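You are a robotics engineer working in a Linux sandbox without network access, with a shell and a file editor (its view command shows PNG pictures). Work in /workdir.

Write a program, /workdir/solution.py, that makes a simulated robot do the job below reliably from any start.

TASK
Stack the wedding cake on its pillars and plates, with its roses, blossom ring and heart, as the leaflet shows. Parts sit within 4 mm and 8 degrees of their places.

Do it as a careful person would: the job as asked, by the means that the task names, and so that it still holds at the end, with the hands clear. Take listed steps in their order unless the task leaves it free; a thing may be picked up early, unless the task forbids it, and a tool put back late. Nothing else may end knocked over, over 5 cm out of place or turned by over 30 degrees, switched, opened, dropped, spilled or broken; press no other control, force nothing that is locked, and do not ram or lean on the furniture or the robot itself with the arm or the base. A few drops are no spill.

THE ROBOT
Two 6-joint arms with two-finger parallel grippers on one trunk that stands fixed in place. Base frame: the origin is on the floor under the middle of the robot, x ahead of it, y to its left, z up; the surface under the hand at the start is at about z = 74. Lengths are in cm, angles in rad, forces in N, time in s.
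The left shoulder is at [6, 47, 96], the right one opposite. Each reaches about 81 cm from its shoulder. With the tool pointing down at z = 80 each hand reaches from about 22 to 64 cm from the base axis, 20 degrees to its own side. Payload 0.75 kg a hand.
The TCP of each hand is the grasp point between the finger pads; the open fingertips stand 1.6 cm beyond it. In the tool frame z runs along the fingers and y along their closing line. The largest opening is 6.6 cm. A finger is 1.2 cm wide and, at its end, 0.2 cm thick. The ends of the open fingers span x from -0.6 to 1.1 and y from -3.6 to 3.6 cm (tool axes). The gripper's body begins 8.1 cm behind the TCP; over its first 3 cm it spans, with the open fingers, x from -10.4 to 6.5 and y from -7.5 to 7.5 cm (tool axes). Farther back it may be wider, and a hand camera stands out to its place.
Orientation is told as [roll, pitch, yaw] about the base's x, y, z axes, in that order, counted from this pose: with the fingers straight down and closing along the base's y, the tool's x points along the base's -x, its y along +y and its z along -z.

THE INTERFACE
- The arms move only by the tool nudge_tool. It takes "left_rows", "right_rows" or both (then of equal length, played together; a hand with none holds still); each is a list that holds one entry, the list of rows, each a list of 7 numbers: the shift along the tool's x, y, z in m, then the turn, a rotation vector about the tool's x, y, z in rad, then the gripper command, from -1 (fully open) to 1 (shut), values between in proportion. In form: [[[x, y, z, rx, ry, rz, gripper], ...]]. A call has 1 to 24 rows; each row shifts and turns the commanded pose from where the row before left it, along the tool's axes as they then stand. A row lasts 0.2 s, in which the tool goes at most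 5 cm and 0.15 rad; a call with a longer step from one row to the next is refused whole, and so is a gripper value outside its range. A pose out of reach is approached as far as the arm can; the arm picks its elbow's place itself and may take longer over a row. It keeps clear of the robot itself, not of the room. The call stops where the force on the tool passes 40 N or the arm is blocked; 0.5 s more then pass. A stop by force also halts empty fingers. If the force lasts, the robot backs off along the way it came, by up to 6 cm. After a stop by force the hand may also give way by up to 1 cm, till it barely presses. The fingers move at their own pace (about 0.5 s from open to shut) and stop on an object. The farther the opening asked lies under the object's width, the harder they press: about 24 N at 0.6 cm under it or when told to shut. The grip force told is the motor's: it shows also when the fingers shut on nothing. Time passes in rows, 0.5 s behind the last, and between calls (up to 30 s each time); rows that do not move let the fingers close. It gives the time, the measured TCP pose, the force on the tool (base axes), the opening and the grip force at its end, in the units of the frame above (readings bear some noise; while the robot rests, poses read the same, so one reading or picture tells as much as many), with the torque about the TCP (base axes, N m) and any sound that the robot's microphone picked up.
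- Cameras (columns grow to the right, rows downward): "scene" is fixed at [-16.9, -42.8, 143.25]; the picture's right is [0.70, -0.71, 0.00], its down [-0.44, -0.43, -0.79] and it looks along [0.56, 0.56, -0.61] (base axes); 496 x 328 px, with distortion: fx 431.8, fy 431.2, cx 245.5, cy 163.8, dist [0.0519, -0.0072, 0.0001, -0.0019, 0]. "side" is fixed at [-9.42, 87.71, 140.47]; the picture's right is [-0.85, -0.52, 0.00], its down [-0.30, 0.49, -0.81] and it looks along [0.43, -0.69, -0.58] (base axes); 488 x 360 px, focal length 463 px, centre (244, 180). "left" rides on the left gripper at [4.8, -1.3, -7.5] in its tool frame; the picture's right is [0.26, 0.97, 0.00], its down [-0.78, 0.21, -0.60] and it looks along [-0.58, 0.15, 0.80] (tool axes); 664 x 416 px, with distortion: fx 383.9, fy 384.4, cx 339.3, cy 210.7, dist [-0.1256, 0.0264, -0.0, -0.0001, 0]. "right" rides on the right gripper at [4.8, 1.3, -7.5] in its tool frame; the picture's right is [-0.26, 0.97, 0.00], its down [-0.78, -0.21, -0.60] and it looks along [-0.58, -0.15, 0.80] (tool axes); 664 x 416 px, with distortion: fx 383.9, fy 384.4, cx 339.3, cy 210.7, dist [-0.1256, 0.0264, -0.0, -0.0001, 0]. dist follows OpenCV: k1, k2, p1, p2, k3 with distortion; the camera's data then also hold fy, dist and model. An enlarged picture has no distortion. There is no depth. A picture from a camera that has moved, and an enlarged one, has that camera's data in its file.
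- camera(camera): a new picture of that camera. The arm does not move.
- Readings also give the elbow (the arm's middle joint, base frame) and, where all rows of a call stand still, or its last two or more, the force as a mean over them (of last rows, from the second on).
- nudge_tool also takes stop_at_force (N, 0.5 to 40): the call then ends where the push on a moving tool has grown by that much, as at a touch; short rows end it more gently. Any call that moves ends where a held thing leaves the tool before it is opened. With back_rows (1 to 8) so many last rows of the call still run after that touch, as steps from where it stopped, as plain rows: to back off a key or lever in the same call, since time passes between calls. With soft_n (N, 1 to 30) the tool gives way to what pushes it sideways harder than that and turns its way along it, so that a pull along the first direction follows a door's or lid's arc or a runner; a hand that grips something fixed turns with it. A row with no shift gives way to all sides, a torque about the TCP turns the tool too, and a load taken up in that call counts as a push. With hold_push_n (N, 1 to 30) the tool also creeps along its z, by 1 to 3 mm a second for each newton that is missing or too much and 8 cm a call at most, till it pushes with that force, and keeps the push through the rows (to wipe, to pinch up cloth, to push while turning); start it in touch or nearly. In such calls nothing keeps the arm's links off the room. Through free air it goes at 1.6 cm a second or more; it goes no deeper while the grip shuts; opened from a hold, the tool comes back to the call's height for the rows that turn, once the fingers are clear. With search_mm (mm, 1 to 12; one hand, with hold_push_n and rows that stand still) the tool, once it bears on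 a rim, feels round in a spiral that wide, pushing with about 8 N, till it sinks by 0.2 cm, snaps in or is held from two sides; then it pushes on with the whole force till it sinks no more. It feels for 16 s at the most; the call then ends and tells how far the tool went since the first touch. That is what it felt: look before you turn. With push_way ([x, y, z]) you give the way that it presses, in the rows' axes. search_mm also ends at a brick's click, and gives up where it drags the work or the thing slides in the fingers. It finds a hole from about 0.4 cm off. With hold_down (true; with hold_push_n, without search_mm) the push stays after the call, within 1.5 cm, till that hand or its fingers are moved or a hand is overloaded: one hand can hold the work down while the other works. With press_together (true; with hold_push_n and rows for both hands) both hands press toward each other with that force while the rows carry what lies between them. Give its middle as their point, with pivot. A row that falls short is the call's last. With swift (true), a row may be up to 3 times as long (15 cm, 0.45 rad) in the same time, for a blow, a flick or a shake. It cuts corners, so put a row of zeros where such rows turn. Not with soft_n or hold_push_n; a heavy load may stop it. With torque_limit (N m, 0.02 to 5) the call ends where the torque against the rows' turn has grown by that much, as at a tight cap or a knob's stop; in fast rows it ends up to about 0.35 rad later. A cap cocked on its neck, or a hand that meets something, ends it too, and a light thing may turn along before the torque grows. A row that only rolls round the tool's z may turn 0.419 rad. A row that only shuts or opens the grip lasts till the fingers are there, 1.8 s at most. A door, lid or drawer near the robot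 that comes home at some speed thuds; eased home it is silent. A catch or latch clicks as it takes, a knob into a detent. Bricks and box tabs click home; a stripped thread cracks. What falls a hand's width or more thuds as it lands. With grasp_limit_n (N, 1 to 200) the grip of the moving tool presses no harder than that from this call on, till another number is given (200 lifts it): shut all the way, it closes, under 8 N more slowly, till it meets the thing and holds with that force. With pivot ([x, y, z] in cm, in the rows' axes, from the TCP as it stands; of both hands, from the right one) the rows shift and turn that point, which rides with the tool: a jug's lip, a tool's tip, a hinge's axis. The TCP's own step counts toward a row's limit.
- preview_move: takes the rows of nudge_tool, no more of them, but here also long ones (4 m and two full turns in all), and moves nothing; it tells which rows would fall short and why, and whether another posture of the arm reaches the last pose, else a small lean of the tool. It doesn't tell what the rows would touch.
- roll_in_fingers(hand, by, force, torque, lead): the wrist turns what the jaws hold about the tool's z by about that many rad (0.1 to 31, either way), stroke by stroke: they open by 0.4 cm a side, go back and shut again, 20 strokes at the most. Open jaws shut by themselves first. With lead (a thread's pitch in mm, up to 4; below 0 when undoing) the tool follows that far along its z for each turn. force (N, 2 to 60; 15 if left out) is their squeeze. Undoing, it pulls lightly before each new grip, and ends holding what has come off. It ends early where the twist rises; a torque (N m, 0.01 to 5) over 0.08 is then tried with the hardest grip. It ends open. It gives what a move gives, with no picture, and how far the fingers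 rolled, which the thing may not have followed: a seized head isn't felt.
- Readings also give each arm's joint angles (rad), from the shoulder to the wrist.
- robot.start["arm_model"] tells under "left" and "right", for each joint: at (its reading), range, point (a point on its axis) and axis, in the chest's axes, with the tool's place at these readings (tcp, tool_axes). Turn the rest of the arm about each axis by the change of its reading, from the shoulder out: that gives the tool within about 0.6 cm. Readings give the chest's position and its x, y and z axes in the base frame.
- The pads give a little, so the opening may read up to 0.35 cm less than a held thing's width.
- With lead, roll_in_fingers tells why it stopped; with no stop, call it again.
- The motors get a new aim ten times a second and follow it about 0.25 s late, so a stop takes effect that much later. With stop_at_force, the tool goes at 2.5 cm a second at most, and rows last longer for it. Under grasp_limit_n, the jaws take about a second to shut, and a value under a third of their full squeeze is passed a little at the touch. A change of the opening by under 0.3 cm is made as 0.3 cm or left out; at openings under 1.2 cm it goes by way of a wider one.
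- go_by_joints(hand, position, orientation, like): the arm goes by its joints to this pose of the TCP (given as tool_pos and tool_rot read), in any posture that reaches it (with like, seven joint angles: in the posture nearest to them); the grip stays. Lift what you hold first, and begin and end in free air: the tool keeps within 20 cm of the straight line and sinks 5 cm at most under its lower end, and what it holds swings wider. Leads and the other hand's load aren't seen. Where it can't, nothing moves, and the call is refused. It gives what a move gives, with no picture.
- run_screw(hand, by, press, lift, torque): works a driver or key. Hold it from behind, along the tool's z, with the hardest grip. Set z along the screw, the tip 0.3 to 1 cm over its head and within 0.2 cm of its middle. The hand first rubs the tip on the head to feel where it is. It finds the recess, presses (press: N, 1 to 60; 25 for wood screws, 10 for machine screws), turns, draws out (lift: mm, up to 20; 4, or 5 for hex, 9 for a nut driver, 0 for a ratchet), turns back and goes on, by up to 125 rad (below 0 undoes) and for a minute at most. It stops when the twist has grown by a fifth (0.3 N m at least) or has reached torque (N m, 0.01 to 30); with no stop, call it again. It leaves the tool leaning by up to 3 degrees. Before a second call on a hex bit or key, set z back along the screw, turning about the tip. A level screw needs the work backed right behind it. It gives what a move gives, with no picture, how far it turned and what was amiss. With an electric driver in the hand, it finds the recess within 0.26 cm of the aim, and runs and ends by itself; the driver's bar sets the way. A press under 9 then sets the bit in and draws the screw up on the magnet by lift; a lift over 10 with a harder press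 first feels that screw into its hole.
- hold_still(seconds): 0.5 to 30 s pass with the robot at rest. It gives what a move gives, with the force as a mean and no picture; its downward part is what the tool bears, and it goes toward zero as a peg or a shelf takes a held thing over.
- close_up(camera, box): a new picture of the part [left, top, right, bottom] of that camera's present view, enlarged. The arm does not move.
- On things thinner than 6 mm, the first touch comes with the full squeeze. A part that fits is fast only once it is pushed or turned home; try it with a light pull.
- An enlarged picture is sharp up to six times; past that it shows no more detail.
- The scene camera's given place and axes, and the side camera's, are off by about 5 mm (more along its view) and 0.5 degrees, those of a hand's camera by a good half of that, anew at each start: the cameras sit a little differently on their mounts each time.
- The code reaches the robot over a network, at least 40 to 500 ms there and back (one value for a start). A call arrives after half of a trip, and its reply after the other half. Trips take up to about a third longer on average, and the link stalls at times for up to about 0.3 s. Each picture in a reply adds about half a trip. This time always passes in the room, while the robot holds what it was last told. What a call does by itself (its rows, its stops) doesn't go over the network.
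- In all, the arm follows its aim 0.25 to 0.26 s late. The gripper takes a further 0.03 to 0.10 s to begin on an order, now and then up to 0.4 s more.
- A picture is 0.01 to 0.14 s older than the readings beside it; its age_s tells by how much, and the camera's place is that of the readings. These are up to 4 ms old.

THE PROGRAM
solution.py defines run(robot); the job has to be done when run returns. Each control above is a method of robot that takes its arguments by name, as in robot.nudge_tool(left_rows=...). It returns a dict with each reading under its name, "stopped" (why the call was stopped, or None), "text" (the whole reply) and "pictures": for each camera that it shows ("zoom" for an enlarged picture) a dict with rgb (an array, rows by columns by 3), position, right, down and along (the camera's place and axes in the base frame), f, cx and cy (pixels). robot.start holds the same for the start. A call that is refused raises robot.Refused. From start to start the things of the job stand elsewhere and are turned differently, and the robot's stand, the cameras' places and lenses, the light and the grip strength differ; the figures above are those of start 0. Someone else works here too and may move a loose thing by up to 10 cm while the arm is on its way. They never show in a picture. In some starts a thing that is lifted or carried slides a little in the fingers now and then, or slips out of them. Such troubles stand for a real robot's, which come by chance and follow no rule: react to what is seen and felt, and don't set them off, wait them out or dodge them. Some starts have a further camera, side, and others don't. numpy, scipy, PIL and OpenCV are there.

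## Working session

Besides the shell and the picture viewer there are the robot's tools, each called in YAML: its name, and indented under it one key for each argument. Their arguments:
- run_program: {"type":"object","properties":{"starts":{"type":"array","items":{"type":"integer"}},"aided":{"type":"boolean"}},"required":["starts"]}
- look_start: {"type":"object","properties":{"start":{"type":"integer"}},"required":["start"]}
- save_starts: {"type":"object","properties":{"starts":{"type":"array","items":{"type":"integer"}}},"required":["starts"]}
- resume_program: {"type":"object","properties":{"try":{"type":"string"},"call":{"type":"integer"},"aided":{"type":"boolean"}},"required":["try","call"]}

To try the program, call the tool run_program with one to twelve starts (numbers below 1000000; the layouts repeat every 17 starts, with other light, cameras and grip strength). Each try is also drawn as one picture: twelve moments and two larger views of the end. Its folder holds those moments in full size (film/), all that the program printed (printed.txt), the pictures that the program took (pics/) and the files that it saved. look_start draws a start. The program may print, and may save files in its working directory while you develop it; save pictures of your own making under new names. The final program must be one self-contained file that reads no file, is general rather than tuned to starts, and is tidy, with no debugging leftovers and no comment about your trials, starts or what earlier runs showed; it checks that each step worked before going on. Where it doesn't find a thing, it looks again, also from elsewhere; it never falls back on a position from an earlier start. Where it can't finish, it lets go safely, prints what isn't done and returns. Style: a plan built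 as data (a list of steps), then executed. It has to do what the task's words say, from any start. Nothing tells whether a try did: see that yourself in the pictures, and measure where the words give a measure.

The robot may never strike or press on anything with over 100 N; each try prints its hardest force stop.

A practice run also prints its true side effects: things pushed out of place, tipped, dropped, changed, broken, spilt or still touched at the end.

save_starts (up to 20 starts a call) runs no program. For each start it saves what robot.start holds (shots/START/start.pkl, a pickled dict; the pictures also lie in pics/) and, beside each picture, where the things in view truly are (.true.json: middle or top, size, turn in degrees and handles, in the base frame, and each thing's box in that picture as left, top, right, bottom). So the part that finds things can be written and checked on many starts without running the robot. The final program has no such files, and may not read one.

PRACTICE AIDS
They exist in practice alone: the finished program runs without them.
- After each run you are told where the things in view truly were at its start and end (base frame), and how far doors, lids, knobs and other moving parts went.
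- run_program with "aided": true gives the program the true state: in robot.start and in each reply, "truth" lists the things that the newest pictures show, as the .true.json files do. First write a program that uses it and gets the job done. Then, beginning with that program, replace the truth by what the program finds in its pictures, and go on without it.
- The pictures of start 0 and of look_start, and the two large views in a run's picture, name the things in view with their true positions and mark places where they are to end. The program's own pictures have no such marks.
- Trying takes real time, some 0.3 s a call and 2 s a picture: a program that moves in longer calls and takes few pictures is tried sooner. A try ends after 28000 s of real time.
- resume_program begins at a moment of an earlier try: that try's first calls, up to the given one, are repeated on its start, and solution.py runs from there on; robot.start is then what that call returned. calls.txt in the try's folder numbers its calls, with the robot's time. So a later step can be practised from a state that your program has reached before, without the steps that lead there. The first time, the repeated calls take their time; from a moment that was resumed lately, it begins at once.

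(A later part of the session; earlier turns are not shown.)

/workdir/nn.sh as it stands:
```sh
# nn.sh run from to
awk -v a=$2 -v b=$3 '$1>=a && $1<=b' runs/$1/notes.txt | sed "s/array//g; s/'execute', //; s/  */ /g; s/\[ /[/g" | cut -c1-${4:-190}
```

run_program:
  starts: [1065,1066,1070,1071,1072,1073,1074,1075]

```text
start 1065: the program ran to its end; ended at 10843 s after 3637 calls; force stops 0; side effects: none; picture: runs/033_start1065/film.png
truly, at the start (base frame, cm): bottom cake tier middle [46.4, 5.6, 78.1], turned -92.0 degrees; pink sugar rose middle [46.2, 22.2, 76.4], turned -61.0 degrees; pink sugar rose middle [45.6, -11.3, 76.4], turned -90.0 degrees; pink sugar rose middle [44.9, 27.6, 76.4], turned -91.0 degrees; pink sugar rose middle [45.6, -16.5, 76.4], turned -90.0 degrees; red sugar rose middle [39.2, 22.5, 76.6], turned -91.0 degrees; long pillar middle [56.2, 23.0, 77.9], turned 165.0 degrees; long pillar middle [60.3, -10.1, 77.9], turned 106.0 degrees; long pillar middle [55.1, 27.3, 77.9], turned -91.0 degrees; long pillar middle [57.1, -13.6, 77.9], turned -104.0 degrees; large separator plate middle [43.2, -27.1, 76.5], turned -90.0 degrees; middle cake tier middle [59.6, 42.0, 78.0], turned 147.0 degrees; red sugar rose middle [40.0, -11.3, 76.6], turned -90.0 degrees; short pillar middle [51.0, 30.3, 77.1], turned -19.0 degrees; short pillar middle [50.8, -11.3, 77.1], turned -90.0 degrees; short pillar middle [61.7, 19.4, 76.3], turned 176.0 degrees
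truly, at the end (base frame, cm): bottom cake tier middle [39.8, 7.5, 78.1], turned -93.0 degrees; pink sugar rose middle [40.3, 14.7, 82.1], turned -75.0 degrees; pink sugar rose middle [32.6, 8.0, 82.1], turned -47.0 degrees; pink sugar rose middle [46.9, 7.2, 82.1], turned -136.0 degrees; pink sugar rose middle [39.4, 0.4, 82.1], turned -74.0 degrees; red sugar rose middle [40.0, 7.6, 94.1], turned -62.0 degrees; long pillar middle [36.4, 11.4, 83.6], turned 121.0 degrees; long pillar middle [36.0, 4.0, 83.6], turned 138.0 degrees; long pillar middle [43.8, 11.0, 83.6], turned -120.0 degrees; long pillar middle [43.4, 3.6, 83.6], turned -74.0 degrees; large separator plate middle [39.9, 7.5, 87.7], turned -3.0 degrees; middle cake tier middle [39.9, 7.5, 90.3], turned 87.0 degrees; red sugar rose middle [39.8, 7.5, 82.9], turned -104.0 degrees; short pillar middle [42.5, 4.7, 94.0], turned 25.0 degrees; short pillar middle [37.1, 4.9, 94.0], turned -60.0 degrees; short pillar middle [37.4, 10.4, 94.0], turned 134.0 degrees
RESURVEY the bottom tier has been moved
INJECT drop large [40.95 -6.19 91.15]
TROUBLE 473 a part (large) is not where it should be
INJECT drop small [37.43 19.03 98.99]
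TROUBLE 768 a part (small) is not where it should be
TROUBLE 985 a part (small) is not where it should be
TROUBLE 1198 a part (small) is not where it should be
TROUBLE 1417 a part (small) is not where it should be
TROUBLE 1632 a part (small) is not where it should be
TROUBLE 1857 a part (small) is not where it should be
TROUBLE 2084 a part (small) is not where it should be
TROUBLE 2312 a part (small) is not where it should be
TROUBLE 2540 a part (small) is not where it should be
TROUBLE 2767 a part (small) is not where it should be
TROUBLE 2988 a part (small) is not where it should be
TROUBLE 3203 a part (small) is not where it should be
TROUBLE 3411 a part (small) is not where it should be
Stopped, as a part (small) is not where it should be. Not done: the small plate, the top tier, the blossom ring, the heart
stacked 16 5669 s cpu 1139 MB 361 pics 1365

start 1066: the program ran to its end; ended at 3226 s after 1434 calls; force stops 0; side effects: none; picture: runs/033_start1066/film.png
truly, at the start (base frame, cm): bottom cake tier middle [33.0, 20.0, 78.1], turned -90.0 degrees; pink sugar rose middle [33.3, 36.2, 76.4], turned 155.0 degrees; pink sugar rose middle [30.6, 3.7, 76.4], turned -90.0 degrees; pink sugar rose middle [28.7, 41.3, 76.4], turned -87.0 degrees; pink sugar rose middle [30.6, -1.5, 76.4], turned -90.0 degrees; red sugar rose middle [23.4, 35.9, 76.6], turned -87.0 degrees; long pillar middle [39.2, 36.6, 77.9], turned -87.0 degrees; long pillar middle [42.6, 5.5, 77.9], turned 61.0 degrees; long pillar middle [38.9, 41.8, 77.9], turned -87.0 degrees; long pillar middle [40.8, -1.5, 77.9], turned -90.0 degrees; large separator plate middle [28.2, -12.1, 76.5], turned -90.0 degrees; middle cake tier middle [41.0, 61.0, 77.9], turned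 -70.0 degrees; red sugar rose middle [25.0, 3.7, 76.6], turned -90.0 degrees; short pillar middle [46.7, 34.2, 74.9], turned -122.0 degrees; short pillar middle [38.2, 4.5, 77.1], turned 129.0 degrees; short pillar middle [33.9, 41.6, 77.1], turned -87.0 degrees
truly, at the end (base frame, cm): bottom cake tier middle [33.0, 20.0, 78.1], turned -90.0 degrees; pink sugar rose middle [33.1, 12.8, 82.1], turned 126.0 degrees; pink sugar rose middle [33.0, 27.2, 82.1], turned -44.0 degrees; pink sugar rose middle [40.3, 20.0, 82.1], turned -132.0 degrees; pink sugar rose middle [25.8, 20.0, 82.1], turned -45.0 degrees; red sugar rose middle [33.1, 19.9, 94.1], turned -89.0 degrees; long pillar middle [36.8, 23.7, 83.6], turned -116.0 degrees; long pillar middle [36.8, 16.3, 83.6], turned 45.0 degrees; long pillar middle [29.4, 16.3, 83.6], turned -119.0 degrees; long pillar middle [29.3, 23.7, 83.6], turned -104.0 degrees; large separator plate middle [33.1, 20.0, 87.7], turned 180.0 degrees; middle cake tier middle [33.1, 19.9, 90.3], turned 180.0 degrees; red sugar rose middle [33.0, 20.0, 82.9], turned -104.0 degrees; short pillar middle [30.4, 17.2, 94.0], turned -31.0 degrees; short pillar middle [30.4, 22.7, 94.0], turned 115.0 degrees; short pillar middle [35.8, 17.3, 94.0], turned -150.0 degrees
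INJECT drop large [ 27.93 -12.16  91.59]
TROUBLE 393 a part (large) is not where it should be
INJECT drop small [ 31.25  26.72 106.19]
TROUBLE 676 a part (small) is not where it should be
TROUBLE 810 a part (small) is not where it should be
TROUBLE 861 a part (small) is not where it should be
TROUBLE 913 a part (small) is not where it should be
TROUBLE 964 a part (small) is not where it should be
TROUBLE 1015 a part (small) is not where it should be
TROUBLE 1068 a part (small) is not where it should be
TROUBLE 1121 a part (small) is not where it should be
TROUBLE 1173 a part (small) is not where it should be
TROUBLE 1223 a part (small) is not where it should be
TROUBLE 1276 a part (small) is not where it should be
TROUBLE 1328 a part (small) is not where it should be
TROUBLE 1380 a part (small) is not where it should be
Stopped, as a part (small) is not where it should be. Not done: the small plate, the top tier, the blossom ring, the heart
stacked 16 1981 s cpu 281 MB 342 pics 465

start 1070: the program ran to its end; ended at 3511 s after 1332 calls; force stops 0; side effects: none; picture: runs/033_start1070/film.png
truly, at the start (base frame, cm): bottom cake tier middle [38.7, 9.0, 78.1], turned -90.0 degrees; pink sugar rose middle [35.6, 26.3, 76.4], turned -90.0 degrees; pink sugar rose middle [35.8, -6.4, 76.4], turned -91.0 degrees; pink sugar rose middle [35.7, 34.1, 76.4], turned 104.0 degrees; pink sugar rose middle [34.0, -9.8, 75.8], turned -103.0 degrees; red sugar rose middle [30.0, 26.3, 76.6], turned -90.0 degrees; long pillar middle [45.8, 26.3, 77.9], turned -90.0 degrees; long pillar middle [46.0, -6.5, 77.9], turned -91.0 degrees; long pillar middle [45.8, 31.5, 77.9], turned -90.0 degrees; long pillar middle [46.0, -11.7, 77.9], turned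 -91.0 degrees; large separator plate middle [33.2, -22.1, 76.5], turned -91.0 degrees; middle cake tier middle [47.3, 47.5, 78.0], turned -57.0 degrees; red sugar rose middle [30.2, -6.3, 76.6], turned -91.0 degrees; short pillar middle [39.8, 28.4, 77.1], turned -95.0 degrees; short pillar middle [41.0, -6.4, 77.1], turned -91.0 degrees; short pillar middle [40.8, 31.5, 77.1], turned -90.0 degrees
truly, at the end (base frame, cm): bottom cake tier middle [38.7, 9.0, 78.1], turned -90.0 degrees; pink sugar rose middle [45.9, 9.0, 82.1], turned -104.0 degrees; pink sugar rose middle [31.5, 9.0, 82.1], turned -77.0 degrees; pink sugar rose middle [38.7, 16.2, 82.1], turned 94.0 degrees; pink sugar rose middle [38.7, 1.8, 82.1], turned -143.0 degrees; red sugar rose middle [30.0, 26.3, 76.6], turned -90.0 degrees; long pillar middle [42.4, 12.7, 83.6], turned -120.0 degrees; long pillar middle [42.3, 5.3, 83.6], turned -59.0 degrees; long pillar middle [34.9, 12.8, 83.6], turned -91.0 degrees; long pillar middle [35.0, 5.3, 83.6], turned -62.0 degrees; large separator plate middle [33.1, -11.9, 80.8], turned -89.0 degrees; middle cake tier middle [47.3, 47.5, 78.0], turned -57.0 degrees; red sugar rose middle [38.7, 9.1, 82.9], turned -23.0 degrees; short pillar middle [39.8, 28.4, 77.1], turned -95.0 degrees; short pillar middle [41.1, -6.4, 77.1], turned -91.0 degrees; short pillar middle [40.8, 31.5, 77.1], turned -90.0 degrees
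INJECT drop large [ 33.26 -11.21  88.26]
TROUBLE 386 a part (large) is not where it should be
TROUBLE 669 a part for the large plate was not found
TROUBLE 877 a part for the large plate was not found
TROUBLE 1127 a part for the large plate was not found
Stopped, as a part for the large plate was not found. Not done: the large plate, the middle tier, the upper red rose, the short pillars, the small plate, the top tier, the blossom ring, the heart
stacked 9 2291 s cpu 640 MB 265 pics 515

start 1071: the program ran to its end; ended at 2206 s after 1056 calls; force stops 0; side effects: none; picture: runs/033_start1071/film.png
truly, at the start (base frame, cm): bottom cake tier middle [37.1, 14.5, 78.1], turned -87.0 degrees; pink sugar rose middle [35.8, 31.8, 76.4], turned -88.0 degrees; pink sugar rose middle [35.6, -1.3, 76.4], turned -90.0 degrees; pink sugar rose middle [35.6, 37.0, 76.4], turned -88.0 degrees; pink sugar rose middle [35.6, -6.5, 76.4], turned -90.0 degrees; red sugar rose middle [30.2, 31.5, 76.6], turned -88.0 degrees; long pillar middle [46.0, 32.1, 77.9], turned -88.0 degrees; long pillar middle [48.4, -0.2, 77.9], turned 175.0 degrees; long pillar middle [46.3, 40.7, 77.9], turned 49.0 degrees; long pillar middle [47.2, -8.6, 77.9], turned 80.0 degrees; large separator plate middle [33.2, -17.1, 76.5], turned -90.0 degrees; middle cake tier middle [47.0, 53.5, 78.0], turned -52.0 degrees; red sugar rose middle [30.0, -1.3, 76.6], turned -90.0 degrees; short pillar middle [41.0, 32.0, 77.1], turned -88.0 degrees; short pillar middle [40.8, -1.3, 77.1], turned -90.0 degrees; short pillar middle [40.8, 37.1, 77.1], turned -88.0 degrees
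truly, at the end (base frame, cm): bottom cake tier middle [37.1, 14.5, 78.1], turned -87.0 degrees; pink sugar rose middle [44.3, 14.9, 82.1], turned -100.0 degrees; pink sugar rose middle [30.0, 14.2, 82.1], turned -61.0 degrees; pink sugar rose middle [36.8, 21.7, 82.1], turned -104.0 degrees; pink sugar rose middle [37.5, 7.3, 82.1], turned -58.0 degrees; red sugar rose middle [37.2, 14.7, 94.1], turned -103.0 degrees; long pillar middle [33.3, 18.0, 83.6], turned -87.0 degrees; long pillar middle [41.0, 11.0, 83.6], turned -147.0 degrees; long pillar middle [40.6, 18.4, 83.6], turned 47.0 degrees; long pillar middle [33.6, 10.6, 83.6], turned 120.0 degrees; large separator plate middle [37.2, 14.6, 87.7], turned -87.0 degrees; middle cake tier middle [37.2, 14.6, 90.3], turned -87.0 degrees; red sugar rose middle [37.2, 14.5, 82.9], turned -119.0 degrees; short pillar middle [39.8, 17.5, 94.0], turned -102.0 degrees; short pillar middle [34.7, 11.8, 94.0], turned -87.0 degrees; short pillar middle [34.4, 17.2, 94.0], turned -28.0 degrees
INJECT drop large [32.06 -0.47 90.98]
TROUBLE 370 a part (large) is not where it should be
INJECT drop small [31.58 38.76 88.48]
TROUBLE 653 a part (small) is not where it should be
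TROUBLE 934 a part for the blossom ring was not found
stacked 20 1573 s cpu 148 MB 283 pics 362

start 1072: the program ran to its end; ended at 2019 s after 952 calls; force stops 0; side effects: none; picture: runs/033_start1072/film.png
truly, at the start (base frame, cm): bottom cake tier middle [38.0, 15.0, 78.1], turned -90.0 degrees; pink sugar rose middle [34.1, 32.8, 76.4], turned -91.0 degrees; pink sugar rose middle [35.6, -1.3, 76.4], turned -90.0 degrees; pink sugar rose middle [34.1, 38.0, 76.4], turned -91.0 degrees; pink sugar rose middle [35.6, -6.5, 76.4], turned -90.0 degrees; red sugar rose middle [28.5, 32.9, 76.6], turned -91.0 degrees; long pillar middle [44.3, 32.7, 77.9], turned -91.0 degrees; long pillar middle [47.7, 0.7, 77.9], turned -125.0 degrees; long pillar middle [44.3, 37.9, 77.9], turned -91.0 degrees; long pillar middle [45.8, -6.5, 77.9], turned -90.0 degrees; large separator plate middle [33.2, -17.1, 76.5], turned -90.0 degrees; middle cake tier middle [44.7, 54.1, 78.0], turned -1.0 degrees; red sugar rose middle [30.0, -1.3, 76.6], turned -90.0 degrees; short pillar middle [39.3, 32.8, 77.1], turned -91.0 degrees; short pillar middle [53.4, 0.9, 74.9], turned -80.0 degrees; short pillar middle [39.3, 38.0, 77.1], turned -91.0 degrees
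truly, at the end (base frame, cm): bottom cake tier middle [38.0, 15.0, 78.1], turned -90.0 degrees; pink sugar rose middle [45.2, 15.0, 82.1], turned -122.0 degrees; pink sugar rose middle [38.0, 22.2, 82.1], turned -44.0 degrees; pink sugar rose middle [30.8, 15.0, 82.1], turned -122.0 degrees; pink sugar rose middle [38.0, 7.9, 82.1], turned -43.0 degrees; red sugar rose middle [38.1, 15.1, 94.1], turned -77.0 degrees; long pillar middle [34.3, 18.7, 83.6], turned -90.0 degrees; long pillar middle [41.7, 18.7, 83.6], turned -89.0 degrees; long pillar middle [41.7, 11.3, 83.6], turned -92.0 degrees; large separator plate middle [38.0, 15.0, 87.7], turned -90.0 degrees; middle cake tier middle [38.1, 15.0, 90.3], turned -87.0 degrees; red sugar rose middle [38.0, 15.0, 82.9], turned -135.0 degrees; short pillar middle [40.9, 12.5, 94.0], turned -31.0 degrees; short pillar middle [35.5, 12.2, 94.0], turned -170.0 degrees; short pillar middle [40.6, 17.9, 94.0], turned -106.0 degrees; short pillar middle [35.2, 17.6, 94.0], turned -57.0 degrees
INJECT drop large [32.72 -1.01 89.82]
TROUBLE 373 a part (large) is not where it should be
INJECT drop small [ 37.25  22.43 100.97]
TROUBLE 640 a part (small) is not where it should be
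TROUBLE 842 a part (heart) is not where it should be
TROUBLE 897 a part (heart) is not where it should be
stacked 20 1453 s cpu 158 MB 327 pics 302

start 1073: the program ran to its end; ended at 1946 s after 872 calls; force stops 0; side effects: none; picture: runs/033_start1073/film.png
truly, at the start (base frame, cm): bottom cake tier middle [36.7, 5.1, 78.1], turned -91.0 degrees; pink sugar rose middle [52.0, 21.5, 75.0], turned 179.0 degrees; pink sugar rose middle [35.6, -11.3, 76.4], turned -90.0 degrees; pink sugar rose middle [35.8, 26.8, 76.4], turned -90.0 degrees; pink sugar rose middle [35.6, -16.5, 76.4], turned -90.0 degrees; red sugar rose middle [30.2, 21.5, 76.6], turned -90.0 degrees; long pillar middle [46.0, 21.6, 77.9], turned -90.0 degrees; long pillar middle [44.5, -10.6, 77.9], turned 173.0 degrees; long pillar middle [46.0, 26.8, 77.9], turned -90.0 degrees; long pillar middle [45.3, -14.5, 77.9], turned -97.0 degrees; large separator plate middle [33.2, -27.1, 76.5], turned -90.0 degrees; middle cake tier middle [46.2, 38.1, 78.0], turned 168.0 degrees; red sugar rose middle [30.0, -11.3, 76.6], turned -90.0 degrees; short pillar middle [41.0, 21.6, 77.1], turned -90.0 degrees; short pillar middle [40.8, -11.3, 77.1], turned -90.0 degrees; short pillar middle [41.0, 25.3, 77.1], turned -117.0 degrees
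truly, at the end (base frame, cm): bottom cake tier middle [36.7, 5.1, 78.1], turned -91.0 degrees; pink sugar rose middle [36.9, 12.3, 82.1], turned -169.0 degrees; pink sugar rose middle [29.5, 5.3, 82.1], turned -63.0 degrees; pink sugar rose middle [43.8, 5.0, 82.1], turned -89.0 degrees; pink sugar rose middle [36.6, -2.0, 82.1], turned -73.0 degrees; red sugar rose middle [36.6, 5.2, 94.1], turned -109.0 degrees; long pillar middle [33.1, 8.9, 83.6], turned -105.0 degrees; long pillar middle [32.9, 1.5, 83.6], turned -157.0 degrees; long pillar middle [40.5, 8.8, 83.6], turned -120.0 degrees; long pillar middle [40.3, 1.3, 83.6], turned -49.0 degrees; large separator plate middle [36.7, 5.2, 87.7], turned 178.0 degrees; middle cake tier middle [36.6, 5.1, 90.3], turned 88.0 degrees; red sugar rose middle [36.7, 5.1, 82.9], turned -104.0 degrees; short pillar middle [39.5, 7.7, 94.0], turned -110.0 degrees; short pillar middle [39.2, 2.3, 94.0], turned -47.0 degrees; short pillar middle [34.1, 7.9, 94.0], turned -164.0 degrees
INJECT drop large [ 35.2  -10.78  89.82]
TROUBLE 409 a part (large) is not where it should be
INJECT drop small [32.53 21.22 95.14]
TROUBLE 681 a part (small) is not where it should be
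stacked 20 1380 s cpu 122 MB 328 pics 272

start 1074: the program ran to its end; ended at 1903 s after 897 calls; force stops 0; side effects: none; picture: runs/033_start1074/film.png
truly, at the start (base frame, cm): bottom cake tier middle [34.7, 10.6, 78.1], turned -89.0 degrees; pink sugar rose middle [30.6, 26.3, 76.4], turned -90.0 degrees; pink sugar rose middle [30.6, -6.3, 76.4], turned -90.0 degrees; pink sugar rose middle [30.6, 31.5, 76.4], turned -90.0 degrees; pink sugar rose middle [30.6, -11.5, 76.4], turned -90.0 degrees; red sugar rose middle [25.0, 26.3, 76.6], turned -90.0 degrees; long pillar middle [40.8, 26.3, 77.9], turned -90.0 degrees; long pillar middle [42.6, -4.1, 77.9], turned 5.0 degrees; long pillar middle [48.6, 26.8, 74.9], turned -90.0 degrees; long pillar middle [40.8, -11.5, 77.9], turned -90.0 degrees; large separator plate middle [28.2, -22.1, 76.5], turned -90.0 degrees; middle cake tier middle [45.4, 47.9, 78.0], turned -129.0 degrees; red sugar rose middle [25.0, -6.3, 76.6], turned -90.0 degrees; short pillar middle [35.8, 26.3, 77.1], turned -90.0 degrees; short pillar middle [37.7, -6.2, 77.1], turned -163.0 degrees; short pillar middle [33.9, 35.6, 77.1], turned -16.0 degrees
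truly, at the end (base frame, cm): bottom cake tier middle [34.7, 10.6, 78.1], turned -89.0 degrees; pink sugar rose middle [41.9, 10.7, 82.1], turned -105.0 degrees; pink sugar rose middle [27.5, 10.5, 82.1], turned -56.0 degrees; pink sugar rose middle [34.6, 17.8, 82.1], turned -120.0 degrees; pink sugar rose middle [34.8, 3.7, 82.2], turned -70.0 degrees; red sugar rose middle [34.7, 10.8, 94.1], turned -59.0 degrees; long pillar middle [38.3, 14.4, 83.6], turned -90.0 degrees; long pillar middle [31.0, 6.9, 83.6], turned 19.0 degrees; long pillar middle [31.0, 14.3, 83.6], turned 15.0 degrees; long pillar middle [38.5, 7.0, 83.6], turned -16.0 degrees; large separator plate middle [34.7, 10.8, 87.7], turned -179.0 degrees; middle cake tier middle [34.7, 10.8, 90.3], turned 176.0 degrees; red sugar rose middle [34.7, 10.6, 82.9], turned -90.0 degrees; short pillar middle [37.6, 13.3, 94.0], turned -89.0 degrees; short pillar middle [37.3, 7.9, 94.0], turned -58.0 degrees; short pillar middle [32.2, 13.6, 94.0], turned 45.0 degrees
INJECT drop large [33.28  0.94 90.62]
TROUBLE 388 a part (large) is not where it should be
TROUBLE 654 a part (short) is not where it should be
INJECT drop small [28.95 30.41 91.59]
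TROUBLE 689 a part (small) is not where it should be
stacked 20 1376 s cpu 149 MB 340 pics 281

start 1075: the program ran to its end; ended at 3447 s after 1413 calls; force stops 0; side effects: none; picture: runs/033_start1075/film.png
truly, at the start (base frame, cm): bottom cake tier middle [33.0, 10.0, 78.1], turned -90.0 degrees; pink sugar rose middle [29.0, 34.6, 76.4], turned -75.0 degrees; pink sugar rose middle [31.5, -4.6, 76.4], turned 9.0 degrees; pink sugar rose middle [35.0, 36.6, 76.4], turned 3.0 degrees; pink sugar rose middle [29.4, -11.6, 76.4], turned -97.0 degrees; red sugar rose middle [24.6, 26.3, 76.6], turned -89.0 degrees; long pillar middle [40.4, 26.7, 77.9], turned -89.0 degrees; long pillar middle [44.7, -2.2, 74.9], turned 164.0 degrees; long pillar middle [40.0, 34.8, 77.9], turned 63.0 degrees; long pillar middle [33.7, -9.3, 77.9], turned -120.0 degrees; large separator plate middle [25.7, -21.8, 76.5], turned -97.0 degrees; middle cake tier middle [38.4, 48.1, 78.0], turned 92.0 degrees; red sugar rose middle [24.5, -5.8, 76.6], turned -97.0 degrees; short pillar middle [43.8, 24.5, 77.1], turned -119.0 degrees; short pillar middle [36.9, -5.2, 77.1], turned 113.0 degrees; short pillar middle [35.2, 31.8, 77.1], turned -89.0 degrees
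truly, at the end (base frame, cm): bottom cake tier middle [33.0, 10.0, 78.1], turned -90.0 degrees; pink sugar rose middle [40.2, 10.0, 82.1], turned -59.0 degrees; pink sugar rose middle [33.3, 3.1, 82.3], turned 9.0 degrees; pink sugar rose middle [33.0, 17.2, 82.1], turned -27.0 degrees; pink sugar rose middle [25.8, 10.0, 82.1], turned -83.0 degrees; red sugar rose middle [33.1, 10.0, 94.1], turned -74.0 degrees; long pillar middle [29.3, 13.7, 83.6], turned -88.0 degrees; long pillar middle [30.2, 10.0, 81.4], turned 34.0 degrees; long pillar middle [36.7, 13.7, 83.6], turned 33.0 degrees; long pillar middle [36.8, 6.3, 83.6], turned -44.0 degrees; large separator plate middle [33.1, 10.0, 87.7], turned -179.0 degrees; middle cake tier middle [33.1, 10.0, 90.3], turned 6.0 degrees; red sugar rose middle [33.0, 9.9, 82.9], turned -114.0 degrees; short pillar middle [36.0, 7.7, 94.0], turned -67.0 degrees; short pillar middle [35.5, 13.0, 94.0], turned 136.0 degrees; short pillar middle [30.1, 12.5, 94.0], turned -13.0 degrees
INJECT drop large [31.39  0.26 90.72]
TROUBLE 381 a part (large) is not where it should be
INJECT drop small [ 29.34  20.14 100.27]
TROUBLE 694 a part (small) is not where it should be
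TROUBLE 744 a part (small) is not where it should be
TROUBLE 798 a part (small) is not where it should be
TROUBLE 855 a part (small) is not where it should be
TROUBLE 911 a part (small) is not where it should be
TROUBLE 966 a part (small) is not where it should be
TROUBLE 1021 a part (small) is not where it should be
TROUBLE 1075 a part (small) is not where it should be
TROUBLE 1132 a part (small) is not where it should be
TROUBLE 1186 a part (small) is not where it should be
TROUBLE 1242 a part (small) is not where it should be
TROUBLE 1297 a part (small) is not where it should be
TROUBLE 1353 a part (small) is not where it should be
Stopped, as a part (small) is not where it should be. Not done: the small plate, the top tier, the blossom ring, the heart
stacked 16 2131 s cpu 320 MB 359 pics 438
```

```bash
cd /workdir; for s in 1065 1066 1075; do echo == $s; sh nn.sh 033_start$s 0 9000 170 | grep -v 'settle' | sed -n '/INJECT drop small/,$p' | sed 's/moved.*//' | head -34; done
```

```text
== 1065
768 INJECT drop small [37.43 19.03 98.99]
768 TROUBLE a part (small) is not where it should be [37.43 19.03 98.99] held ['advance', 'place', 'bring', 'travel', 'follow']
787 fit#116 7 bot 0.43/229 lef 0.41/82 rig 0.31/15 mid 0.42/10 rin 0.07/71 lar 0.64/31 
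818 EVERYWHERE
863 fit#117 18 bot 0.62/219 
863 fit#118 18 bot 0.61/220 lef 0.68/234 rig 0.63/234 
904 AFAR
929 fit#119 10 bot 0.67/8 lef 0.63/108 rig 0.20/5 sma 0.34/19 
966 fit#120 10 bot 0.52/46 lef 0.31/14 rig 0.55/110 top 0.61/146 
981 FOUND [('heart', ([39.79, -16.35, 76.39]), 104), ('small', ([38.09, 27.1 , 76.62]), 26)] missing ['ring']
981 PICK small left [38.09 27.1 76.62] lean 27 tilt 15 spot 0 gap 1.6
985 fit#121 1 sma 0.27/17 
985 TROUBLE a part (small) is not where it should be [38.09 27.1 76.62] ['advance', 'pick']
1007 fit#122 7 bot 0.44/156 lar 0.67/9 lef 0.69/124 rig 0.33/7 
1030 EVERYWHERE
1074 fit#123 18 bot 0.54/353 mid 0.67/13 lar 0.64/17 
1074 fit#124 18 bot 0.53/354 mid 0.46/13 lar 0.57/17 lef 0.64/264 rig 0.61/278 
1113 AFAR
1138 fit#125 10 bot 0.70/8 lef 0.62/109 rig 0.22/5 sma 0.33/18 
1175 fit#126 10 bot 0.57/47 mid 0.59/3 lar 0.63/7 lef 0.38/21 rig 0.57/117 top 0.59/112 
1188 FOUND [('heart', ([39.8 , -16.39, 76.38]), 104), ('small', ([38.05, 27.08, 76.57]), 26)] missing ['ring']
1188 PICK small left [38.05 27.08 76.57] lean 26 tilt 15 spot 0 gap 1.6
1192 fit#127 1 sma 0.29/17 
1193 glide [0.19 -1.18 -2.18 -0.36 0.39 0.14]
1195 glide [0.82 0.4 0.23 -0.26 0.37 0.11]
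1196 shut 0.0
1198 glide [1.25 0.99 0.96 -0.19 -0.17 0.19]
1198 TROUBLE a part (small) is not where it should be [38.05 27.08 76.57] ['advance', 'pick']
1219 fit#128 7 bot 0.42/146 lar 0.55/6 lef 0.69/119 rig 0.27/4 
1245 EVERYWHERE
1289 fit#129 18 bot 0.55/359 mid 0.65/13 lar 0.62/24 
1289 fit#130 18 bot 0.54/361 mid 0.49/13 lar 0.61/24 lef 0.63/273 rig 0.64/255 
1330 AFAR
1355 fit#131 10 bot 0.67/7 lef 0.61/109 rig 0.23/6 sma 0.36/19 
== 1066
676 INJECT drop small [31.25 26.72 106.19]
676 TROUBLE a part (small) is not where it should be [31.25 26.72 106.19] held ['advance', 'place', 'bring', 'travel', 'follow']
679 ON CAKE
697 fit#107 6 bot 0.41/75 mid 0.47/50 lar 0.60/28 
697 fit#108 6 bot 0.42/74 mid 0.50/38 lar 0.59/26 sma 0.13/136 
717 fit#109 7 bot 0.31/271 lef 0.67/67 rig 0.31/50 top 0.50/25 mid 0.50/48 rin 0.59/12 lar 0.51/50 
736 EVERYWHERE
780 fit#110 18 bot 0.45/309 
780 fit#111 18 bot 0.45/310 lef 0.67/208 rig 0.67/255 
807 FOUND [('heart', ([24.78, -1.61, 74.9 ]), 0), ('small', ([49.32, 63.95, 75.81]), 25)] missing []
807 PICK small left [49.32 63.95 75.81] lean 25 tilt 15 spot 0 gap 1.6
810 fit#112 1 sma 0.31/17 
810 TROUBLE a part (small) is not where it should be [49.32 63.95 75.81] ['advance', 'pick']
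829 fit#113 7 bot 0.48/23 lef 0.59/90 rin 0.54/10 
852 FOUND [('heart', ([24.78, -1.61, 74.9 ]), 0), ('small', ([49.33, 63.93, 75.87]), 26)] missing []
852 PICK small left [49.33 63.93 75.87] lean 26 tilt 30 spot 0 gap 1.6
855 fit#114 1 sma 0.30/18 
856 glide [0.58 -0.04 3.33 -0.23 -0.21 0.07]
858 glide [-2.08 -0.24 -3.1 0.09 0.2 0.06]
859 shut 0.0
861 glide [0.24 1.51 0.85 0.41 -0.08 0.36]
861 TROUBLE a part (small) is not where it should be [49.33 63.93 75.87] ['advance', 'pick']
880 fit#115 7 bot 0.49/22 lef 0.60/89 rin 0.54/10 
903 FOUND [('heart', ([24.78, -1.61, 74.9 ]), 0), ('small', ([49.33, 63.95, 75.89]), 26)] missing []
903 PICK small left [49.33 63.95 75.89] lean 26 tilt 30 spot 0 gap 1.6
906 fit#116 1 sma 0.31/18 
907 glide [-1.66 0.63 -0.22 0.1 0.24 -0.48]
910 glide [-1.57 0.57 -3.02 0.18 0.27 -0.21]
911 shut 0.0
913 glide [1.2 -0.86 -0.22 -0.45 -0.11 -0.04]
913 TROUBLE a part (small) is not where it should be [49.33 63.95 75.89] ['advance', 'pick']
932 fit#117 7 bot 0.48/23 lef 0.59/89 rin 0.54/10 
955 FOUND [('heart', ([24.78, -1.61, 74.9 ]), 0), ('small', ([49.33, 63.93, 75.87]), 26)] missing []
955 PICK small left [49.33 63.93 75.87] lean 26 tilt 42 spot 0 gap 1.6
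== 1075
694 INJECT drop small [29.34 20.14 100.27]
694 TROUBLE a part (small) is not where it should be [29.34 20.14 100.27] held ['advance', 'place', 'bring', 'travel', 'follow']
715 fit#117 7 bot 0.31/270 lef 0.55/84 rig 0.37/44 top 0.51/27 mid 0.56/52 rin 0.66/63 lar 0.59/46 
739 FOUND [('large', ([32.96, 9.69, 85.94]), 0), ('small', ([26.16, 25.32, 76.52]), 25)] missing []
739 PICK small left [26.16 25.32 76.52] lean 25 tilt 30 spot 0 gap 1.6
744 fit#118 1 sma 0.32/19 
744 TROUBLE a part (small) is not where it should be [26.16 25.32 76.52] ['advance', 'pick']
766 fit#119 7 bot 0.31/197 lef 0.56/93 rig 0.54/14 mid 0.53/5 rin 0.71/84 lar 0.59/17 
789 FOUND [('large', ([32.96, 9.69, 85.94]), 0), ('small', ([26.14, 25.32, 76.57]), 26)] missing []
789 PICK small left [26.14 25.32 76.57] lean 26 tilt 30 up spot 0 gap 1.6
792 fit#120 1 sma 0.31/17 
793 glide [-1.29 0.41 -0.7 0.12 0. -0.02]
795 glide [-0.92 -0.65 -0.23 -0.09 0.08 -0.15]
796 shut 0.0
798 glide [0.74 -1.37 3.71 0.01 -0.28 0.09]
798 TROUBLE a part (small) is not where it should be [26.14 25.32 76.57] ['advance', 'pick']
819 fit#121 7 bot 0.31/198 lef 0.55/93 rig 0.54/14 mid 0.50/6 rin 0.73/84 lar 0.65/16 
845 FOUND [('large', ([32.96, 9.69, 85.94]), 0), ('small', ([26.16, 25.32, 76.57]), 25)] missing []
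845 PICK small left [26.16 25.32 76.57] lean 26 tilt 15 spot 0 gap 1.6
849 fit#122 1 sma 0.31/18 
850 glide [0.54 -0.65 -1.17 0.04 -0.08 0.08]
852 glide [0.83 1.11 -0.51 0.16 0. 0.24]
853 shut 0.0
855 glide [0.06 -0.49 1.63 -0.25 -0.07 0.3 ]
855 TROUBLE a part (small) is not where it should be [26.16 25.32 76.57] ['advance', 'pick']
877 fit#123 7 bot 0.31/197 lef 0.56/93 rig 0.54/14 mid 0.51/5 rin 0.76/80 lar 0.62/17 
901 FOUND [('large', ([32.96, 9.69, 85.94]), 0), ('small', ([26.16, 25.33, 76.57]), 26)] missing []
901 PICK small left [26.16 25.33 76.57] lean 26 tilt 42 spot 0 gap 1.6
904 fit#124 1 sma 0.34/19 
905 glide [-1.95 -0.47 -1.14 -0.53 0.07 0.23]
908 glide [0.57 0.64 -0.68 -0.28 -0.23 0.13]
909 shut 0.0
911 glide [0.34 -0.22 2.15 -0.09 -0.2 -0.08]
911 TROUBLE a part (small) is not where it should be [26.16 25.33 76.57] ['advance', 'pick']
```

```bash
cd /workdir && grep -h "INJECT turn" -A14 runs/033_*/notes.txt | grep -v 'fit#\|glide\|settle' | sed 's/  */ /g' | cut -c1-110 | head -70
```

```text
550 INJECT turn 7.958701389094143
557 sink 2 False push 3.3 of 8.0
559 observe 0.56 [ 0.05 -1.16 17.84 -0.33 -0.15 4.43]
561 sink 2 True push 12.7 of 8.0
563 observe 0.70 [ 0.19 -0.52 17.74 0.15 0.09 9.56]
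564 JAM
--
476 INJECT turn -13.92772743091475
481 sink 2 False push 4.8 of 8.0
483 observe 0.74 [-0.3 -1.01 15.55 0.07 0.13 -0.15]
487 sink 4 False push 5.6 of 8.0
489 observe 0.70 [ 0.12 -0.28 2.18 0.15 0.45 -0.02]
--
438 INJECT turn 7.958701389094143
443 sink 2 False push 7.8 of 8.0
445 observe 0.48 [ 0.35 -2.41 17.29 0.26 -0.16 2.75]
446 sink 1 True push 8.3 of 8.0
448 observe 0.60 [-0.05 -0.63 16.85 0.33 0.08 8.04]
449 JAM
--
891 INJECT turn 13.92772743091475
896 sink 2 False push 5.4 of 8.0
898 regain 0.50 slid [ 0.43 -0.17 -0.94] [-1.15 0.24 -0.55]
898 observe 0.49 [ 1. -0.81 18.4 0.06 -0.38 -0.34]
900 sink 2 True push 9.7 of 8.0
--
448 INJECT turn 7.958701389094143
454 sink 2 False push 5.2 of 8.0
456 observe 0.68 [-0.67 -1.7 17.13 -0.14 0.2 7.05]
461 sink 5 False push 5.5 of 8.0
--
746 INJECT turn -7.958701389094143
750 sink 2 False push 3.2 of 8.0
752 regain 0.47 slid [ 0.24 0.51 -0.24] [ 0.31 0.79 -1.55]
752 observe 0.46 [ 1.7 -2.93 16.94 -2.39 -0.68 0.96]
754 sink 2 True push 9.7 of 8.0
--
492 INJECT turn 13.92772743091475
496 sink 2 False push 0.7 of 8.0
498 observe 0.44 [ 0.8 -0.83 18.23 -0.08 0.01 0.83]
503 sink 5 False push -5.9 of 8.0
--
773 INJECT turn -7.958701389094143
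781 sink 2 False push 1.2 of 8.0
783 observe 0.68 [ 0.49 -0.22 16.23 0.82 -0.61 -0.08]
788 sink 5 False push 0.7 of 8.0
--
474 INJECT turn -7.958701389094143
478 sink 2 False push 7.1 of 8.0
480 observe 0.68 [ 0.35 0.21 17.97 0.22 0.52 -6.82]
485 sink 5 False push 5.6 of 8.0
--
770 INJECT turn 13.92772743091475
776 sink 2 False push 6.5 of 8.0
778 observe 0.57 [-1.65 0.36 18.37 0.23 0.51 -1.9 ]
780 sink 2 True push 9.4 of 8.0
782 observe 0.58 [-1.39 0.39 18.41 0.19 0.55 -2.34]
783 JAM
--
487 INJECT turn 7.958701389094143
493 sink 2 False push 4.6 of 8.0
495 regain 0.72 slid [0. 0.25 0.05] [-2.24 -0.04 -7.72]
495 observe 0.72 [-0.14 -0.29 17.08 -0.41 -0.32 7.65]
```

```bash
cd /workdir && ls && wc -l src/* && cat mk.sh && cat t85.py && cat nn.sh && ls runs | tail -20
```

```text
G.pkl
base.py
c1.py
c2.py
c3.py
cal7.pkl
core.py
dev_drop.py
dev_exp.py
dev_flip.py
dev_inj.py
dev_job.py
dev_prev.py
dev_rec.py
dev_rose.py
dev_survey.py
dl.py
dv.py
exp7.py
f1.py
g1.py
g2.py
g3.py
g4.py
geo.py
gfit.py
held.pkl
kin.py
low.pkl
low2.pkl
mk.sh
mont.py
nn.sh
pics
plot.py
runs
shots
solution.py
src
start0
sub.py
surv.py
survey_run.py
t1.py
t10.py
t11.py
t12.py
t13.py
t14.py
t15.py
t16.py
t17.py
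t18.py
t19.py
t2.py
t20.py
t21.py
t22.py
t23.py
t24.py
t25.py
t26.py
t27.py
t28.py
t29.py
t3.py
t30.py
t31.py
t32.py
t33.py
t34.py
t35.py
t36.py
t37.py
t38.py
t39.py
t4.py
t40.py
t41.py
t42.py
t43.py
t44.py
t45.py
t46.py
t47.py
t48.py
t49.py
t5.py
t50.py
t51.py
t52.py
t53.py
t54.py
t55.py
t56.py
t57.py
t58.py
t59.py
t6.py
t60.py
t61.py
t62.py
t63.py
t64.py
t65.py
t66.py
t67.py
t68.py
t69.py
t7.py
t70.py
t71.py
t72.py
t73.py
t74.py
t75.py
t76.py
t77.py
t78.py
t79.py
t8.py
t80.py
t81.py
t82.py
t83.py
t84.py
t85.py
t86.py
t87.py
t88.py
t89.py
t9.py
t90.py
t91.py
t92.py
t93.py
t94.py
t95.py
t96.py
t97.py
t98.py
t99.py
view
   219 src/a_frames.py
   121 src/b_solids.py
   130 src/c_shapes.py
   347 src/d_vision.py
   223 src/e_room.py
   162 src/f_arm.py
   305 src/g_find.py
   351 src/h_bench.py
   226 src/i_grasp.py
   359 src/j_job.py
    10 src/k_run.py
  2453 total
cat src/*.py > core.py
cat core.py "$@" > solution.py
import sys,os,json,cv2,numpy as np
from PIL import Image
path=sys.argv[1];C=[l.split() for l in open(path+'/calls.txt')];cu=[int(c[0]) for c in C if c[3]=='close_up']
F=sorted((f for f in os.listdir(path+'/pics') if f.endswith('_zoom.png')),key=lambda f:int(f.split('_')[0]));ims=[]
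for k,f in zip(cu,F):
    if int(sys.argv[2])<=k<int(sys.argv[3]):
        j=json.load(open(path+'/pics/'+f[:-4]+'.json'));print(k,np.round(j['position'],1),np.round(j['along'],2))
        ims.append(cv2.putText(cv2.resize(np.array(Image.open(path+'/pics/'+f).convert('RGB')),(365,228),interpolation=cv2.INTER_AREA),str(k),(4,18),0,0.6,(255,0,0),2))
ims=ims[:16]
while len(ims)%4: ims.append(ims[0]*0)
Image.fromarray(np.vstack([np.hstack(ims[k:k+4]) for k in range(0,len(ims),4)])).save('view/a.png')
# nn.sh run from to
awk -v a=$2 -v b=$3 '$1>=a && $1<=b' runs/$1/notes.txt | sed "s/array//g; s/'execute', //; s/  */ /g; s/\[ /[/g" | cut -c1-${4:-190}
032_start1061
032_start1062
032_start1063
032_start1064
032_start1065
032_start1066
032_start1067
032_start1068
032_start1069
032_start1070
032_start1071
033_start1065
033_start1066
033_start1070
033_start1071
033_start1072
033_start1073
033_start1074
033_start1075
solution_030.py
```

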